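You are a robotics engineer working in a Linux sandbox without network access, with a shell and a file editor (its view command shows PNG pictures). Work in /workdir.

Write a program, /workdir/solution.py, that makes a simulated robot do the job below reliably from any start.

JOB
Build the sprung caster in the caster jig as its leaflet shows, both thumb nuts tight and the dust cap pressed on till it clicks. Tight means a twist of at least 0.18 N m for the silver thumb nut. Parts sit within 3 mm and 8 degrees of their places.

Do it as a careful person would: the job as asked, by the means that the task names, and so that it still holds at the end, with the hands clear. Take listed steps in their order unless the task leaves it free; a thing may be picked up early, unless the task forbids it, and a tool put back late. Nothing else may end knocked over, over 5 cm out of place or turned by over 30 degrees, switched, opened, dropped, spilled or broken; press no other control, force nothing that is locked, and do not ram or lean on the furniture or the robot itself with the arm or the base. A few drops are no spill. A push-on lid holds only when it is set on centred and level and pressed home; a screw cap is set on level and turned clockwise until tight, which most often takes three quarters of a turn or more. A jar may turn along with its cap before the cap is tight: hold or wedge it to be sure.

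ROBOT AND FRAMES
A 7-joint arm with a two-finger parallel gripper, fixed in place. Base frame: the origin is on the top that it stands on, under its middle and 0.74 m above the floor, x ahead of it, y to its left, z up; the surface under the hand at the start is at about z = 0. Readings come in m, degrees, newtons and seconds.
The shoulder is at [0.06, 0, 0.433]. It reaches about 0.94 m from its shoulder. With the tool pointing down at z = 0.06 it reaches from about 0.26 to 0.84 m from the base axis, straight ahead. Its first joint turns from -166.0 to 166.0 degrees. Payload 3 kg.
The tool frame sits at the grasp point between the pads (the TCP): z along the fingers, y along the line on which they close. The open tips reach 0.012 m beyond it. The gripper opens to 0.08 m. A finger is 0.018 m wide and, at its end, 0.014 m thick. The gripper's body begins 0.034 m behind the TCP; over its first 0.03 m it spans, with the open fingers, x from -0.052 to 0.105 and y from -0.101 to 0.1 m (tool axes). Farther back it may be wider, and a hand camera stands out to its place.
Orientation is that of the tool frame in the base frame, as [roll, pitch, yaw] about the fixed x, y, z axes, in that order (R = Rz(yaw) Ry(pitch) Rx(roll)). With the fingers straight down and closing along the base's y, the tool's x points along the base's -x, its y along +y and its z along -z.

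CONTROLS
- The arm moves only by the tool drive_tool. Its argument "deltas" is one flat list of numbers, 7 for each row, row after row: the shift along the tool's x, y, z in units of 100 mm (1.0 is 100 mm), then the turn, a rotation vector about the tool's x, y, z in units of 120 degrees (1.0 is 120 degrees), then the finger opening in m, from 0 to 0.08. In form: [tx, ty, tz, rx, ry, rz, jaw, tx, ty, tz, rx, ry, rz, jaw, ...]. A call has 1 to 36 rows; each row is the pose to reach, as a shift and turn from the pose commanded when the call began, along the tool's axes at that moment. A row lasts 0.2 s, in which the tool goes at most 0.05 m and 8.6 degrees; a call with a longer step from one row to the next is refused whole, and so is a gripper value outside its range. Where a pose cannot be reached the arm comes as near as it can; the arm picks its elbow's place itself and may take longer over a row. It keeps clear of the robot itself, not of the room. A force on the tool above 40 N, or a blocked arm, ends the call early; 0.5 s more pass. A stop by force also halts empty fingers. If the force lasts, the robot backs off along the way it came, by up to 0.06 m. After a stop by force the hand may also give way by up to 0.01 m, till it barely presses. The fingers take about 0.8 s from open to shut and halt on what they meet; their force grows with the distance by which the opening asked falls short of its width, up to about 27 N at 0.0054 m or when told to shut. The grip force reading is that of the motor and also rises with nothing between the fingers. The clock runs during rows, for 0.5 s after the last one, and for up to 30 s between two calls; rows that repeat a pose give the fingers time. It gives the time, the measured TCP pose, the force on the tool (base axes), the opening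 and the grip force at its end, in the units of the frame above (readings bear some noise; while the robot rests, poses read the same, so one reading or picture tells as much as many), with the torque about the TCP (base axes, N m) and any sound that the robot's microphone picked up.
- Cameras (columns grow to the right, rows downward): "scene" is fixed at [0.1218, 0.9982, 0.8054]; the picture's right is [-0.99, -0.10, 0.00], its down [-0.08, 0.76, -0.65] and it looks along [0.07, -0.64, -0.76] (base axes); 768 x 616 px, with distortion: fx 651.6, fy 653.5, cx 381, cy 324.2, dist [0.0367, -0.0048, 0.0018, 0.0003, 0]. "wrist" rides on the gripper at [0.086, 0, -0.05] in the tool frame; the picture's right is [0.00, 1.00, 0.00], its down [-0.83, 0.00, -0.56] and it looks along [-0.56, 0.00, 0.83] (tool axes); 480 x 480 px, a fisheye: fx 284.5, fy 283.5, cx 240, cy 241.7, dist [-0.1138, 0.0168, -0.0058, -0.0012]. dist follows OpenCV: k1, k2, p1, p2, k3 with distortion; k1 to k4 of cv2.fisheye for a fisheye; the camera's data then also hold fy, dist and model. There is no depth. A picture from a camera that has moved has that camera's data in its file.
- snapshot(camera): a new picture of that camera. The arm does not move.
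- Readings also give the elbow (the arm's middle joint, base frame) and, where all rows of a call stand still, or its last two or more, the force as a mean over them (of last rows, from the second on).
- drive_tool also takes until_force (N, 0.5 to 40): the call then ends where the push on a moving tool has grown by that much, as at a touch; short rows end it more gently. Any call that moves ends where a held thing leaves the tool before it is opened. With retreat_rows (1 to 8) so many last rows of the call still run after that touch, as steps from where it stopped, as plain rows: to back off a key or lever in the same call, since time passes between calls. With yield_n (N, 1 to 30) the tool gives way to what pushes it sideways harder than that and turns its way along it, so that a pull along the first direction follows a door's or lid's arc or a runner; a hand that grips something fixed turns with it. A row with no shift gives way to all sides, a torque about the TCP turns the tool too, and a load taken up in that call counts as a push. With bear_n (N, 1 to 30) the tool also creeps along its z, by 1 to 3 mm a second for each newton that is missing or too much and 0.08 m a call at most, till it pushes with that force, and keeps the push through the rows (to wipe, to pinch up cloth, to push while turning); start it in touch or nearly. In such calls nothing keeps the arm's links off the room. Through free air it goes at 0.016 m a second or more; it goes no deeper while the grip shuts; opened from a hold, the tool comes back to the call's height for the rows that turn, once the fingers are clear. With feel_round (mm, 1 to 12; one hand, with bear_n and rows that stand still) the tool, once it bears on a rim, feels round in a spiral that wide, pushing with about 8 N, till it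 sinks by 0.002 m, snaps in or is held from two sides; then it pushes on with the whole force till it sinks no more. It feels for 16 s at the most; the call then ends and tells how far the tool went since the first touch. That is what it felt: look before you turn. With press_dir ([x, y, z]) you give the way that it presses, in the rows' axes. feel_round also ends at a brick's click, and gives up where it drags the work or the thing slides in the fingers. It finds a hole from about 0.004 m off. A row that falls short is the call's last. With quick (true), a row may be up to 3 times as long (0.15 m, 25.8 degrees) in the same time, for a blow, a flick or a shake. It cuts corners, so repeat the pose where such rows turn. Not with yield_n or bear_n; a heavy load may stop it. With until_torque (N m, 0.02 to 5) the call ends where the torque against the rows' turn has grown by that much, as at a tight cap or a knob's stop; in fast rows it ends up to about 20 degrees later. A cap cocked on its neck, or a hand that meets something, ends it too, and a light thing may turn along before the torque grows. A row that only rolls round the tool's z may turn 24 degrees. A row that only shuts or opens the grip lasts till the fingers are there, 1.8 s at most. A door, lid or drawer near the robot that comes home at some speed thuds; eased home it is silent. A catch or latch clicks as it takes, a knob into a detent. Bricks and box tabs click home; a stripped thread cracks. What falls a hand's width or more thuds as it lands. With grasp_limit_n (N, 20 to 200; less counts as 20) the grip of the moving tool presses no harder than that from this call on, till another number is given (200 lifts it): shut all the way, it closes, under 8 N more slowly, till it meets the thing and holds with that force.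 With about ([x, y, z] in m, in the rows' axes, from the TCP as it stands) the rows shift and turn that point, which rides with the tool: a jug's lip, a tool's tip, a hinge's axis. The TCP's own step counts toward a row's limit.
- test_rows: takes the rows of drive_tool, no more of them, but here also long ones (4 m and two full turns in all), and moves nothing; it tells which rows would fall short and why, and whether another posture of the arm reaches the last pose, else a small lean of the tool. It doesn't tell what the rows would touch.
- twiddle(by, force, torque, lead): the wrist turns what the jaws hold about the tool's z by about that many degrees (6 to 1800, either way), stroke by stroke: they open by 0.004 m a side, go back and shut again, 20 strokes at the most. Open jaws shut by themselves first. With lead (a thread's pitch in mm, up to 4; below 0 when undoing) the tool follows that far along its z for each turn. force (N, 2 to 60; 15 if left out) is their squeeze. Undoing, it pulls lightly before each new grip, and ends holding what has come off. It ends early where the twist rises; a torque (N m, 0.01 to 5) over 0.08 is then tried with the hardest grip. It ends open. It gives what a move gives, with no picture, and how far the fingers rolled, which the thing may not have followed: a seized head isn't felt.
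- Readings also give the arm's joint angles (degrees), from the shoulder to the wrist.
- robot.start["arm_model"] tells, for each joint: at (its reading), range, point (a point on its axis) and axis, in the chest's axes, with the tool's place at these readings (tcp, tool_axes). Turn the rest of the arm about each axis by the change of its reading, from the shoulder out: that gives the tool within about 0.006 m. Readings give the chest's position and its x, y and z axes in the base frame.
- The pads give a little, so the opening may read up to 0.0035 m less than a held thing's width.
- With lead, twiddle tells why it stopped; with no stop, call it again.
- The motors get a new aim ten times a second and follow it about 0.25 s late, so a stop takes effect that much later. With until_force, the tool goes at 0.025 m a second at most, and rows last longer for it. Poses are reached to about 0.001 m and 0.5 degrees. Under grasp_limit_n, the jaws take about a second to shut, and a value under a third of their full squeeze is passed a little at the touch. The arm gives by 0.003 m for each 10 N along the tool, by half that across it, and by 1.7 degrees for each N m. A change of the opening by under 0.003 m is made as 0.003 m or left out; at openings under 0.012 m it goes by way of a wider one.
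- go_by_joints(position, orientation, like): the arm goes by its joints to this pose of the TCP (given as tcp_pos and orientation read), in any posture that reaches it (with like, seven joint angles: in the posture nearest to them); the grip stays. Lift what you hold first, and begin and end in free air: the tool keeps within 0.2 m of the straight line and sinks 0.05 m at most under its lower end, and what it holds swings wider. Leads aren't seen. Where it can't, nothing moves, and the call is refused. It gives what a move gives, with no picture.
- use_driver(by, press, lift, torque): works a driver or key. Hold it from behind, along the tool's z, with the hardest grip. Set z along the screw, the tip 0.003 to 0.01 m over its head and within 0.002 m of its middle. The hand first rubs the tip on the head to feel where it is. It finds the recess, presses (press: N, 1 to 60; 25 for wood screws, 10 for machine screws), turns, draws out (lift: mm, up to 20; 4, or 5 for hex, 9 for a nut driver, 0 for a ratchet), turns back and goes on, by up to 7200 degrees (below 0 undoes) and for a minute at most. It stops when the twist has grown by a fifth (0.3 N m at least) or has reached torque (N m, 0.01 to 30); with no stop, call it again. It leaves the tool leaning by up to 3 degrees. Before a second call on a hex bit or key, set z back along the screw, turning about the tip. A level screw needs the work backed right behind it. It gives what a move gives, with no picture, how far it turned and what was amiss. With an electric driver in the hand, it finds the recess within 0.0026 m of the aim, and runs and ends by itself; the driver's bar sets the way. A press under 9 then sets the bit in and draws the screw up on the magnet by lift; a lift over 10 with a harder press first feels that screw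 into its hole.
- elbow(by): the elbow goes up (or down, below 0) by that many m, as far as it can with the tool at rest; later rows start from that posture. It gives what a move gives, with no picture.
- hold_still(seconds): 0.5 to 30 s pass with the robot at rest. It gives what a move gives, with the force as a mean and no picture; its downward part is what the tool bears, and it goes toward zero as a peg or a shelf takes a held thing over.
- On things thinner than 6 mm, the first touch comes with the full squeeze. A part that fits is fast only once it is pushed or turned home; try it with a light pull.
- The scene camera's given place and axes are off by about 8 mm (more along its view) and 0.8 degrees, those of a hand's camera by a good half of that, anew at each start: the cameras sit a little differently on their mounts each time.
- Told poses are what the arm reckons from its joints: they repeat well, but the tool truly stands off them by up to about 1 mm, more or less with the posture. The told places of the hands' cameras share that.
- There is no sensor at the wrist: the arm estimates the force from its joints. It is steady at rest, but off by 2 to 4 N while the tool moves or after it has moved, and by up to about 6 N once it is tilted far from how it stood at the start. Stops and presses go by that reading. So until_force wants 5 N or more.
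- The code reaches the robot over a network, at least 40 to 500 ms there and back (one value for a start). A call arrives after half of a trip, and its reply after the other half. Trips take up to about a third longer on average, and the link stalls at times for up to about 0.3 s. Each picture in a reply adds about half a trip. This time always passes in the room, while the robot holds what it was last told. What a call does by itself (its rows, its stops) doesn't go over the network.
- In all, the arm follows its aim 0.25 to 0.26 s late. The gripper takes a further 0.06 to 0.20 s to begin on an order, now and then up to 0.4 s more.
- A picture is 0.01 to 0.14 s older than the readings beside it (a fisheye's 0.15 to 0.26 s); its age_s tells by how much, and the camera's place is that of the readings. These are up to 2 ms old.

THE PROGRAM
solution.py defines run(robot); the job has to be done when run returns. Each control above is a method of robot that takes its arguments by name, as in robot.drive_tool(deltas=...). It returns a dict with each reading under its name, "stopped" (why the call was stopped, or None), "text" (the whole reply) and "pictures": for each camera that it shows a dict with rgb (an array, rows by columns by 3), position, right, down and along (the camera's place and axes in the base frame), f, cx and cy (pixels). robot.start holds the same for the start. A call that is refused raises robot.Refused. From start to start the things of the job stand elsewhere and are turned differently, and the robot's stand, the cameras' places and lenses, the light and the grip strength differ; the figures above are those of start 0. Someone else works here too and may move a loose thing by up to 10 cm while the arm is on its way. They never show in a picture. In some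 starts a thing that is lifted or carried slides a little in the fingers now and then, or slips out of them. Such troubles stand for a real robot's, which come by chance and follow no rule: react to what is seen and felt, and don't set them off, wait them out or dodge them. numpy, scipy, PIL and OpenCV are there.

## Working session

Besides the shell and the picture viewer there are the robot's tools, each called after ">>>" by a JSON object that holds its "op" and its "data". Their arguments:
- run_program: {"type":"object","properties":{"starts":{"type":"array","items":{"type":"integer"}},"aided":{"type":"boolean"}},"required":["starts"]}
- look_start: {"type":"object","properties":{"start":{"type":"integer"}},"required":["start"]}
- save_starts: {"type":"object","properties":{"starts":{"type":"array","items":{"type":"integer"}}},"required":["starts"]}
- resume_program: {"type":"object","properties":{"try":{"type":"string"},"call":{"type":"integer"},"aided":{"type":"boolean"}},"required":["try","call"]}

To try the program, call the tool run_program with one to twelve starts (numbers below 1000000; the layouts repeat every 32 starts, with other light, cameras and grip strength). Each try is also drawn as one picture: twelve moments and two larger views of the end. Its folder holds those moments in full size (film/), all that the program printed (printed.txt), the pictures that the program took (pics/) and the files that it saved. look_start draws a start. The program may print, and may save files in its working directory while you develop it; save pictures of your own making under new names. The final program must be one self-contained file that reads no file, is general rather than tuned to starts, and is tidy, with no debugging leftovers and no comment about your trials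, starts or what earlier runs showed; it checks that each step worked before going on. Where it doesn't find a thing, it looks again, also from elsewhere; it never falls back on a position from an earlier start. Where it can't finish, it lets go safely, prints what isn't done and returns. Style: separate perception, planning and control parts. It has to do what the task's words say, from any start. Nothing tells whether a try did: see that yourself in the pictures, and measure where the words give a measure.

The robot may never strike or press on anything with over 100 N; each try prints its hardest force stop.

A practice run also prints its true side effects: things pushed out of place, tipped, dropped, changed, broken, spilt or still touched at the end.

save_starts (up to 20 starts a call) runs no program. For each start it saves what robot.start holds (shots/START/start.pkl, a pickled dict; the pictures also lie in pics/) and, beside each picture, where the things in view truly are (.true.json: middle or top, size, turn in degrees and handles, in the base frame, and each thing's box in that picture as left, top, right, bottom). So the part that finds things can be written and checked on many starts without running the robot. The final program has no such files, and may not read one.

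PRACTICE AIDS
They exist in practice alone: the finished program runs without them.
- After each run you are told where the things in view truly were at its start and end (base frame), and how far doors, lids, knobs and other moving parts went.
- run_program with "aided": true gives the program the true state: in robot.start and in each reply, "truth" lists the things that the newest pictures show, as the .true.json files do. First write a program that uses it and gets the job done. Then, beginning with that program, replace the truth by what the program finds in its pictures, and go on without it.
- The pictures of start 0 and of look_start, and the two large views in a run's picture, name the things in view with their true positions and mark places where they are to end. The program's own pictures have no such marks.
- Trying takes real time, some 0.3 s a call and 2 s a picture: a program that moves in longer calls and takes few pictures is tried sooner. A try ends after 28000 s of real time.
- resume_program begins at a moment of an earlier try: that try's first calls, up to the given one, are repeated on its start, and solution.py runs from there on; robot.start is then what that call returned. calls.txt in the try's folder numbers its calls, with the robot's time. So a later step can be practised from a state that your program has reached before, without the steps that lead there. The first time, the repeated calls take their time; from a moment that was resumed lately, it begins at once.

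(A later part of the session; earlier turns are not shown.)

```bash
cd /workdir; ls -la . src dev | head -120; wc -l src/*
```

```text
.:
total 40
drwxr-xr-x  8 agent agent 4096 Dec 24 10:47 .
drwxr-xr-x 22 root  root  4096 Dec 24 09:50 ..
drwxr-xr-x  4 agent agent 4096 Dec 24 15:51 dev
drwxr-xr-x  2 agent agent 4096 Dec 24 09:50 pics
drwxr-xr-x 55 agent agent 4096 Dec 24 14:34 runs
drwxr-xr-x 34 agent agent 4096 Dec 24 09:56 shots
-rw-r--r--  1 agent agent  103 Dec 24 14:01 solution.py
drwxr-xr-x  2 agent agent 4096 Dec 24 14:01 src
drwxr-xr-x  3 agent agent 4096 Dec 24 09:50 start0

dev:
total 13352
drwxr-xr-x 4 agent agent    4096 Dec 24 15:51 .
drwxr-xr-x 8 agent agent    4096 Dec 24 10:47 ..
drwxr-xr-x 2 agent agent    4096 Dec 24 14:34 __pycache__
-rw-r--r-- 1 agent agent    1931 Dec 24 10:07 ba_jig.py
-rw-r--r-- 1 agent agent    4903 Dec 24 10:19 ba_parts.py
-rw-r--r-- 1 agent agent    3888 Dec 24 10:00 base.py
-rw-r--r-- 1 agent agent     440 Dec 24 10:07 cal3.pkl
-rw-r--r-- 1 agent agent     579 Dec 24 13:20 data.py
-rw-r--r-- 1 agent agent    1959 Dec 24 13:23 devlib.py
-rw-r--r-- 1 agent agent     600 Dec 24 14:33 ed.py
-rw-r--r-- 1 agent agent    5537 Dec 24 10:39 exp1.py
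-rw-r--r-- 1 agent agent    2639 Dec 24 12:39 exp2.py
-rw-r--r-- 1 agent agent     653 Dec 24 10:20 furn.py
-rw-r--r-- 1 agent agent    1465 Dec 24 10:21 furn2.py
-rw-r--r-- 1 agent agent    1175 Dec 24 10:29 harness.py
-rw-r--r-- 1 agent agent    5306 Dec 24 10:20 jigs.pkl
-rw-r--r-- 1 agent agent     761 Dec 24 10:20 jigs.py
-rwxr-xr-x 1 agent agent     364 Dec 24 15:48 lg
-rw-r--r-- 1 agent agent    2664 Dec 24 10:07 lib.py
-rw-r--r-- 1 agent agent 2570799 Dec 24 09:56 m0.png
-rw-r--r-- 1 agent agent 2658170 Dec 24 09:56 m1.png
-rw-r--r-- 1 agent agent 2700473 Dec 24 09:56 m2.png
-rw-r--r-- 1 agent agent 2529843 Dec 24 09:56 m3.png
-rw-r--r-- 1 agent agent     633 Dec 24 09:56 mont.py
-rw-r--r-- 1 agent agent    1052 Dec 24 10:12 rect.py
-rw-r--r-- 1 agent agent     818 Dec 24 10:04 show.py
drwxr-xr-x 2 agent agent    4096 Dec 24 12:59 src_v0
-rw-r--r-- 1 agent agent     513 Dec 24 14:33 t_hand.py
-rw-r--r-- 1 agent agent     741 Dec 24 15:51 t_hit.py
-rw-r--r-- 1 agent agent    1584 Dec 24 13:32 t_plan.py
-rw-r--r-- 1 agent agent    1705 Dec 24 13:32 t_survey.py
-rw-r--r-- 1 agent agent    1687 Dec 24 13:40 t_why.py
-rw-r--r-- 1 agent agent     800 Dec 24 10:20 tr.py
-rw-r--r-- 1 agent agent    5600 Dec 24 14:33 tracing.py
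-rw-r--r-- 1 agent agent 1188630 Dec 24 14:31 v.png
-rw-r--r-- 1 agent agent 1869072 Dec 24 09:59 v2.png
-rw-r--r-- 1 agent agent    1767 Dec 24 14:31 vw.py

src:
total 144
drwxr-xr-x 2 agent agent  4096 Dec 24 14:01 .
drwxr-xr-x 8 agent agent  4096 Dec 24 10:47 ..
-rw-r--r-- 1 agent agent  9171 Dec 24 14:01 10_geometry.py
-rw-r--r-- 1 agent agent  8499 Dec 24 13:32 15_models.py
-rw-r--r-- 1 agent agent 10034 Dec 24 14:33 20_view.py
-rw-r--r-- 1 agent agent  1914 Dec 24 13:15 25_hand_view.py
-rw-r--r-- 1 agent agent  3656 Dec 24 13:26 30_plan_view.py
-rw-r--r-- 1 agent agent  5155 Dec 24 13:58 40_bench.py
-rw-r--r-- 1 agent agent 12844 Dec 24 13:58 42_finding.py
-rw-r--r-- 1 agent agent  2125 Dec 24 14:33 44_tracking.py
-rw-r--r-- 1 agent agent  2038 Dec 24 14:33 45_seats.py
-rw-r--r-- 1 agent agent  3610 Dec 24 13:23 50_kinematics.py
-rw-r--r-- 1 agent agent  3753 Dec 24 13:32 55_clearance.py
-rw-r--r-- 1 agent agent  7362 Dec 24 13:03 60_routes.py
-rw-r--r-- 1 agent agent 10607 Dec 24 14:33 65_grips.py
-rw-r--r-- 1 agent agent  3670 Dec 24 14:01 70_arm.py
-rw-r--r-- 1 agent agent  4106 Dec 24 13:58 75_rig.py
-rw-r--r-- 1 agent agent  4936 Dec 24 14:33 80_scout.py
-rw-r--r-- 1 agent agent  7562 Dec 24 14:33 85_handler.py
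-rw-r--r-- 1 agent agent  2568 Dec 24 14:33 90_job.py
   222 src/10_geometry.py
   175 src/15_models.py
   195 src/20_view.py
    37 src/25_hand_view.py
    71 src/30_plan_view.py
   115 src/40_bench.py
   223 src/42_finding.py
    47 src/44_tracking.py
    36 src/45_seats.py
    73 src/50_kinematics.py
    73 src/55_clearance.py
   130 src/60_routes.py
   197 src/65_grips.py
    87 src/70_arm.py
    81 src/75_rig.py
   105 src/80_scout.py
   186 src/85_handler.py
    72 src/90_job.py
  2125 total
```

```bash
cd /workdir; cat src/10_geometry.py src/15_models.py
```

```text
from functools import lru_cache
from itertools import chain, islice

import cv2
import numpy as np
from scipy import ndimage
from scipy.optimize import least_squares
from scipy.spatial import ConvexHull, cKDTree
from scipy.spatial.transform import Rotation

MM = 0.001
UP = np.array([0.0, 0.0, 1.0])


# =============================================================================
# Geometry: poses are 4 x 4 matrices, lengths are metres, angles are degrees
# =============================================================================

def unit(v):
    v = np.asarray(v, float)
    return v / (np.linalg.norm(v, axis=-1, keepdims=True) + 1e-12)


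def pose(position=(0, 0, 0), axes=None):
    result = np.eye(4)
    result[:3, 3] = position
    if axes is not None:
        result[:3, :3] = axes
    return result


def shift(x=0.0, y=0.0, z=0.0):
    return pose((x, y, z))


def turn(axis, degrees):
    """A turn about "x", "y", "z" or about a vector."""
    axis = np.eye(3)["xyz".index(axis)] if isinstance(axis, str) else unit(axis)
    return pose(axes=cv2.Rodrigues(axis * np.radians(degrees))[0])


def nudge(six):
    """The pose of a shift (m) and a rotation vector (radians)."""
    return pose(six[:3], cv2.Rodrigues(np.array(six[3:6], float))[0])


def inverse(p):
    return pose(-p[:3, :3].T @ p[:3, 3], p[:3, :3].T)


def apply(p, points):
    return np.asarray(points, float) @ p[:3, :3].T + p[:3, 3]


def rotation_vector(p):
    return Rotation.from_matrix(p[:3, :3]).as_rotvec(degrees=True)


def angle_between(a, b):
    return float(np.degrees(np.arccos(np.clip(unit(a) @ unit(b), -1, 1))))


def heading(v):
    return float(np.degrees(np.arctan2(v[1], v[0])))


def distance(a, b):
    return float(np.linalg.norm(np.asarray(a) - np.asarray(b)))


def frame(position, z, x_hint=(1.0, 0.013, 0.007)):
    """The pose with this z axis whose x axis is nearest to the hint."""
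    z = unit(z)
    y = unit(np.cross(z, x_hint))
    return pose(position, np.column_stack([np.cross(y, z), y, z]))


def turn_onto(a, b):
    """The shortest turn that brings direction a onto direction b."""
    return turn(np.cross(a, b) + 1e-9 * np.cross(a, (0.3, 0.5, 0.1)), angle_between(a, b))


def turned_about(point, rotation, where):
    """The pose after a turn, given in the base axes, about that point."""
    return pose(point) @ rotation @ pose(-np.asarray(point)) @ where


def between(a, b, share):
    """The pose that share of the way from a to b."""
    rotation = np.radians(rotation_vector(inverse(a) @ b)) * share
    return pose(a[:3, 3] + share * (b[:3, 3] - a[:3, 3]), a[:3, :3] @ cv2.Rodrigues(rotation)[0])


def circle(radius, centre=(0, 0), count=24):
    a = 2 * np.pi * np.arange(count) / count
    return np.column_stack([np.cos(a), np.sin(a)]) * radius + centre


def divided(corners, counts):
    """A closed outline with each side cut into that many pieces."""
    corners = np.asarray(corners, float)
    counts = np.resize(counts, len(corners))
    sides = zip(corners, np.roll(corners, -1, 0), counts)
    return np.vstack([np.linspace(a, b, n, endpoint=False) for a, b, n in sides])


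def rectangle(x0, x1, y0, y1, counts=(4, 4)):
    return divided([(x0, y0), (x1, y0), (x1, y1), (x0, y1)], counts)


def belt(discs, arc_count=8, side_count=10):
    """The outline of a belt drawn round discs (x, y, radius), listed anticlockwise."""
    discs = np.asarray(discs, float)
    step = np.roll(discs, -1, 0) - discs
    leaving = np.arctan2(step[:, 1], step[:, 0]) - np.arccos(-step[:, 2] / np.hypot(step[:, 0], step[:, 1]))
    corners = []
    for disc, first, last in zip(discs, np.roll(leaving, 1), leaving):
        a = np.linspace(first, first + (last - first) % (2 * np.pi), arc_count + 1)
        corners.append(disc[:2] + disc[2] * np.column_stack([np.cos(a), np.sin(a)]))
    return divided(np.vstack(corners), [1] * arc_count + [side_count])


class Shape:
    """A rigid thing as convex bodies and edge pieces; it is built in millimetres."""

    def __init__(self):
        self.points = np.zeros((0, 3))
        self.spans = np.zeros((0, 3))
        self.faces = np.zeros((0, 2, 3))
        self.outline_weight = np.zeros(0)
        self.crease_weight = np.zeros(0)
        self.bodies = []

    def _add_edges(self, start, end, face_a, face_b, outline, crease):
        start, end, face_a, face_b = (v.reshape(-1, 3) for v in (start, end, face_a, face_b))
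        self.points = np.vstack([self.points, (start + end) / 2])
        self.spans = np.vstack([self.spans, end - start])
        self.faces = np.vstack([self.faces, np.stack([face_a, face_b], 1)])
        self.outline_weight = np.append(self.outline_weight, np.full(len(start), outline))
        self.crease_weight = np.append(self.crease_weight, np.resize(crease, len(start)))

    def _add_body(self, rings, creases, at, weight):
        rings = apply(np.eye(4) if at is None else at, np.asarray(rings) * MM)
        ahead = np.roll(rings, -1, 1)
        sides = unit(np.cross(ahead[:-1] - rings[:-1], rings[1:] - rings[:-1]))
        axis = np.broadcast_to(UP if at is None else at[:3, 2], sides[:1].shape)
        faces = np.concatenate([-axis, sides, axis])
        self._add_edges(rings, ahead, faces[:-1], faces[1:], weight, weight * np.repeat(creases, rings.shape[1]))
        behind = np.roll(sides, 1, 1)
        sharp = (sides * behind).sum(-1).ravel() < 0.5
        self._add_edges(rings[:-1], rings[1:], sides, behind, weight, weight * 0.5 * sharp)
        anchors = np.concatenate([rings, rings[-1:]])
        planes = np.concatenate([faces, (faces * anchors).sum(-1, keepdims=True)], -1).reshape(-1, 4)
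        corners = rings.reshape(-1, 3)
        self.bodies.append((np.unique(planes.round(6), axis=0), corners))
        return self

    def prism(self, outline, bottom, top, at=None, weight=1.0, creases=(0.3, 0.7), layers=1):
        heights = np.linspace(bottom, top, layers + 1)
        rings = [np.column_stack([outline, np.full(len(outline), z)]) for z in heights]
        return self._add_body(rings, [creases[0]] + [0] * (layers - 1) + [creases[1]], at, weight)

    def lathe(self, profile, centre=(0, 0), at=None, weight=1.0, count=24):
        """A round body; each entry of the profile is (radius, height, how plainly that ring shows)."""
        rings = [np.column_stack([circle(r, centre, count), np.full(count, z)]) for r, z, _ in profile]
        return self._add_body(rings, [entry[2] for entry in profile], at, weight)

    def mark(self, outline, height, facing=1, at=None, weight=1.0):
        """A line on a flat face: the rim of a hole or a change of colour."""
        at = np.eye(4) if at is None else at
        ring = apply(at, np.column_stack([outline, np.full(len(outline), height)]) * MM)
        face = np.broadcast_to(facing * at[:3, 2], ring.shape)
        self._add_edges(ring, np.roll(ring, -1, 0), face, face, 0.0, weight)
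        return self

    def add(self, other, at):
        """Take in another shape at that pose."""
        self.points = np.vstack([self.points, apply(at, other.points)])
        self.spans = np.vstack([self.spans, other.spans @ at[:3, :3].T])
        self.faces = np.vstack([self.faces, other.faces @ at[:3, :3].T])
        self.outline_weight = np.append(self.outline_weight, other.outline_weight)
        self.crease_weight = np.append(self.crease_weight, other.crease_weight)
        for planes, corners in other.bodies:
            normals = planes[:, :3] @ at[:3, :3].T
            self.bodies.append((np.column_stack([normals, planes[:, 3] + normals @ at[:3, 3]]), apply(at, corners)))
        return self

    def corners(self):
        return np.vstack([corners for _, corners in self.bodies])

    @property
    def middle(self):
        return (self.points.min(0) + self.points.max(0)) / 2

    @property
    def radius(self):
        return float(np.linalg.norm(self.points - self.middle, axis=1).max())

    def contains(self, point):
        return any((planes[:, :3] @ point <= planes[:, 3]).all() for planes, _ in self.bodies)

    def hides(self, points, eye, skin=0.25 * MM):
        """Which of the points lie behind or inside a body, seen from the eye (all in this shape's frame)."""
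        hidden = np.zeros(len(points), bool)
        sight = eye - points
        for planes, _ in self.bodies:
            room = planes[:, 3] - skin - points @ planes[:, :3].T
            rate = sight @ planes[:, :3].T
            crossing = room / np.where(np.abs(rate) < 1e-12, 1e-12, rate)
            enters = np.where(rate < 0, crossing, 0).max(1)
            leaves = np.where(rate >= 0, crossing, 1).min(1)
            hidden |= leaves > np.maximum(enters, 0)
        return hidden

    def visible(self, eye):
        """The edge pieces that show from the eye, and their weights."""
        facing = np.einsum("nkj,nj->nk", self.faces, unit(eye - self.points))
        is_outline = (facing[:, 0] > 0) != (facing[:, 1] > 0)
        weight = np.where(is_outline, self.outline_weight, self.crease_weight * (facing.min(1) > 0.12))
        index = np.flatnonzero(weight > 0)
        index = index[~self.hides(self.points[index], eye)]
        return index, weight[index]


# =============================================================================
# What the things look like (millimetres; round parts have their axis along z)
# =============================================================================

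JIG_TOP = 28.0
AXLE, PIVOT, PIN = (0.0, 0.0), (62.0, 18.0), (68.0, -9.0)
STUD_TOP, PIN_TOP, STEM_HEIGHT, STEM_ROOT, STEM_TIP = 63.0, 51.5, 20.0, 43.0, 89.0
ALONG_X = turn("y", 90)


def rod(radius, bottom, top, chamfer, pieces=8):
    return [(radius, z, 0) for z in np.linspace(bottom, top - chamfer, pieces + 1)] + [(radius - chamfer, top, 0.7)]


def jig_shape():
    shape = Shape().prism(rectangle(-75.8, 75.8, -55.7, 55.7, (24, 18)), 0, JIG_TOP, weight=0.4, creases=(0, 0.7))
    pins = [(-44.5, 17.0, 9), (-44.5, -19.8, 9), (26.7, 37.7, 9), (38.0, -29.0, 9), (54.7, -13.2, 9),
            (67.3, 37.2, 22), (67.3, -4.1, 22)]
    for x, y, height in pins:
        top = JIG_TOP + height
        profile = [(5.1, JIG_TOP, 0), (5.1, (JIG_TOP + top - 3.8) / 2, 0), (5.1, top - 3.8, 0), (3.3, top, 0.7)]
        shape.lathe(profile, (x, y), count=16)
    shape.prism(rectangle(60.3, 73.3, 3.6, 29.6, (4, 8)), JIG_TOP, JIG_TOP + 5.8)
    shape.prism(rectangle(-36.7, 33.7, -52.5, -40.0, (20, 4)), JIG_TOP - 0.1, JIG_TOP, weight=0.7, creases=(0, 1))
    for corner in rectangle(-67.3, 67.3, -47.4, 47.4, (1, 1)):
        shape.mark(circle(5.2, corner, 12), JIG_TOP, weight=0.5)
    return shape


def plate_shape():
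    shape = Shape().prism(belt([(*AXLE, 16.8), (*PIN, 12.7), (*PIVOT, 15.8)]), 0, 6)
    return shape.mark(circle(6.1, (34.0, 3.0)), 6).mark(circle(6.1, (34.0, 3.0)), 0, -1)


def studded_leg_shape():
    shape = plate_shape()
    for centre, radius, top in ((AXLE, 3.85, STUD_TOP), (PIVOT, 3.85, STUD_TOP), (PIN, 2.9, PIN_TOP)):
        shape.lathe(rod(radius, 6, top, 0.7), centre, count=16)
    return shape


def plain_leg_shape():
    shape = plate_shape()
    for centre, radius in ((AXLE, 4.0), (PIVOT, 4.0), (PIN, 3.1)):
        shape.mark(circle(radius, centre, 16), 6).mark(circle(radius, centre, 16), 0, -1)
    return shape


def crown_shape():
    nose = circle(15, count=24)[6:19]
    outline = divided(np.vstack([nose, [(STEM_ROOT, -15), (STEM_ROOT, 15)]]), [1] * 12 + [10, 8, 10])
    shape = Shape().prism(outline, 0, 40, layers=6).mark(circle(4.1, count=16), 40).mark(circle(4.1, count=16), 0, -1)
    return shape.lathe(rod(5.2, STEM_ROOT, STEM_TIP, 1), (-STEM_HEIGHT, 0), at=ALONG_X, count=16)


def round_shape(profile, rings, open_top=True, count=24):
    """A round part, centred on its middle, with rings that show on its flat ends."""
    shape = Shape().lathe(profile, count=count)
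    for radius, weight in rings:
        shape.mark(circle(radius, count=count), profile[0][1], -1, weight=weight)
        if open_top:
            shape.mark(circle(radius, count=count), profile[-1][1], weight=weight)
    return shape


def tube_profile(radius, length, pieces=2):
    heights = np.linspace(-length / 2, length / 2, pieces + 1)
    return [(radius, z, 0.6 * (abs(z) == length / 2)) for z in heights]


def nut_shape():
    shape = Shape().lathe([(7.3, -8, 0.5), (7.3, -5, 0), (7.3, -2, 0.3)])
    shape.lathe([(11.8, -2, 0.3), (12.6, -1.2, 0.3), (12.6, 3, 0), (12.6, 7.2, 0.3), (11.8, 8, 0.5)])
    return shape.mark(circle(4.2), 8).mark(circle(4.2), -8, -1)


def wheel_shape():
    half = [(21.7, 15), (25.6, 12), (28.2, 7)]
    profile = [(r, -z, 0) for r, z in half] + [(28.7, 0, 0)] + [(r, z, 0) for r, z in half[::-1]]
    return round_shape(profile, [(17.3, 1), (10.9, 1)], count=32)


def board_shape(length, width, rails, pegs):
    shape = Shape().prism(rectangle(-length / 2, length / 2, -width / 2, width / 2, (24, 24)), 0, 10, creases=(0.3, 0.5))
    for x0, x1, y0, y1, top in rails:
        shape.prism(rectangle(x0, x1, y0, y1, (int(x1 - x0) // 4, int(y1 - y0) // 4)), 10, top, weight=0.2)
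    for centre in pegs:
        shape.lathe([(6, 10, 0), (6, 18, 0.5)], centre, weight=0.5, count=12)
        shape.lathe([(2.6, 18, 0), (2.6, 23, 0.5)], centre, weight=0.3, count=8)
    return shape


CAP_PROFILE = [(15.1, -9, 0.4), (15.6, -8.5, 0), (15.6, -1, 0), (15.6, 5.7, 0), (14.6, 8, 0), (12.3, 9, 0.1)]
SHAPES = {
    "jig": jig_shape(),
    "studded leg": studded_leg_shape(),
    "plain leg": plain_leg_shape(),
    "crown": crown_shape(),
    "spacer": round_shape(tube_profile(7.1, 7.8), [(4.3, 1)]),
    "bearing": round_shape(tube_profile(10.6, 7.2), [(4.1, 0.6), (6.1, 1), (9.2, 1)]),
    "tube": round_shape(tube_profile(6.25, 9.8), [(4.1, 0.4)]),
    "wheel": wheel_shape(),
    "bumper": round_shape(tube_profile(10.6, 38.6, 8), [(3.2, 1)]),
    "nut": nut_shape(),
    "barrel": round_shape(tube_profile(15.7, 35.6, 8), [(5.4, 1)]),
    "cap": round_shape(CAP_PROFILE, [(5.9, 0.4)], open_top=False),
    "wide board": board_shape(209.4, 229.4, [(-79, -71, -105, -45, 18), (-17, -9, -105, -45, 18)],
                              [(-80, 70), (-25, 70), (-80, 0), (-25, 0), (62, -80), (12, 36)]),
    "narrow board": board_shape(169.4, 229.4, [(-24, -16, -105, -45, 18), (16, 24, -105, -45, 18)]
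                                + [(x0, x1, y, y + 4, 14) for x0, x1 in ((-72, -36), (-4, 14)) for y in (60, 86)], [(62, 90)]),
}

ROUND = ("spacer", "bearing", "tube", "wheel", "bumper", "nut", "barrel", "cap")
END_FOR_END = {kind: turn("x", 180) for kind in ("spacer", "tube", "wheel", "bumper", "barrel")}
END_FOR_END["crown"] = shift(z=0.04) @ turn("x", 180)
RESTING_TILTS = {kind: (0, 53, 90, 180) if kind == "nut" else (0, 90, 180) for kind in ROUND}
BALANCE_POINT = {"studded leg": (39, 4, 11), "plain leg": (37, 3, 3), "crown": (19, 0, 20)}


def alike_poses(kind, where):
    """The poses in which the part looks and fits the same; a round part's y axis is made level."""
    poses = [where] + ([where @ END_FOR_END[kind]] if kind in END_FOR_END else [])
    return [frame(p[:3, 3], p[:3, 2], UP + (0.001, 0, 0)) for p in poses] if kind in ROUND else poses


BENCH_FRONT = -0.39
LEAFLET_LEAN = 58.6
SHAPES["leaflet"] = Shape().prism(rectangle(-210, 210, 0, 305, (30, 24)), -2, 0, creases=(0, 0),
                                  at=shift(y=-0.0965, z=0.002) @ turn("x", LEAFLET_LEAN))

# Blocks are (x0, x1, y0, y1, z0, z1). What is bolted to the bench with the jig is given in the jig's frame,
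# the robot's own stand in the base frame and the hand in the tool's frame.
FIXTURES = [(-538, -237, 148, 487, 0, 102), (345, 572, 166, 446, 0, 18), (345, 560, 180, 215, 0, 205),
            (375, 545, 210, 400, 0, 125), (-656, -463, -99, 133, 0, 11), (-656, -488, -85, 125, 0, 26),
            (-520, -482, 85, 122, 0, 56), (-640, -560, 20, 125, 0, 75)]
WALLS = [(-700, 620, 505, 515, 0, 600), (612, 622, -450, 505, 0, 600)]
STAND = [(-210, 152, -133, 220, 58, 102), (-110, 110, -110, 110, 0, 58), (-90, 140, -75, 90, 100, 400)]
HAND_BODY = [(-23, 23, -101, 101, -100, -34), (-53, -23, -17, 17, -90, -36), (23, 80, -8, 8, -100, -66),
             (-47, 47, -47, 47, -270, -100), (-36, 36, -96, 102, -165, -100)]
CAMERA_HOUSING = ((-16, 16, -16, 16, -28, 0), shift(0.086, 0, -0.05) @ turn("y", -34.2))
FINGER = [(-9.3, 9.3, 0, 14.5, -9, 12), (-10, 10, 3, 21, -18, -9), (-11, 11, 6, 28, -34, -18)]


def finger_blocks(opening):
    half = opening / MM / 2
    return [(x0, x1, *sorted((side * (half + y0), side * (half + y1))), z0, z1)
            for x0, x1, y0, y1, z0, z1 in FINGER for side in (-1, 1)]


def block_shape(blocks):
    shape = Shape()
    for x0, x1, y0, y1, z0, z1 in blocks:
        shape.prism(rectangle(x0, x1, y0, y1, (1, 1)), z0, z1)
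    return shape


def block_surface(block, spacing):
    """Points all over a block's faces, in metres."""
    ticks = [np.linspace(a, b, int((b - a) / spacing) + 2) for a, b in np.reshape(block, (3, 2))]
    grid = np.stack(np.meshgrid(*ticks, indexing="ij"), -1)
    outer = np.ones(grid.shape[:3], bool)
    outer[1:-1, 1:-1, 1:-1] = False
    return grid[outer] * MM


# Where the kitting boards hold their parts, in the board's frame.
KIT = {
    "wide board": [("spacer", shift(-0.080, 0, 0.022)), ("spacer", shift(-0.025, 0, 0.022)),
                   ("bearing", shift(-0.080, 0.070, 0.0215)), ("bearing", shift(-0.025, 0.070, 0.0215)),
                   ("tube", shift(0.062, -0.080, 0.023))],
    "narrow board": [("plain leg", shift(-0.0325, -0.0745, 0.018)), ("crown", shift(-0.040, 0, 0.010)),
                     ("barrel", shift(-0.054, 0.075, 0.0256) @ ALONG_X), ("cap", shift(0.005, 0.075, 0.0256) @ ALONG_X)],
}
```

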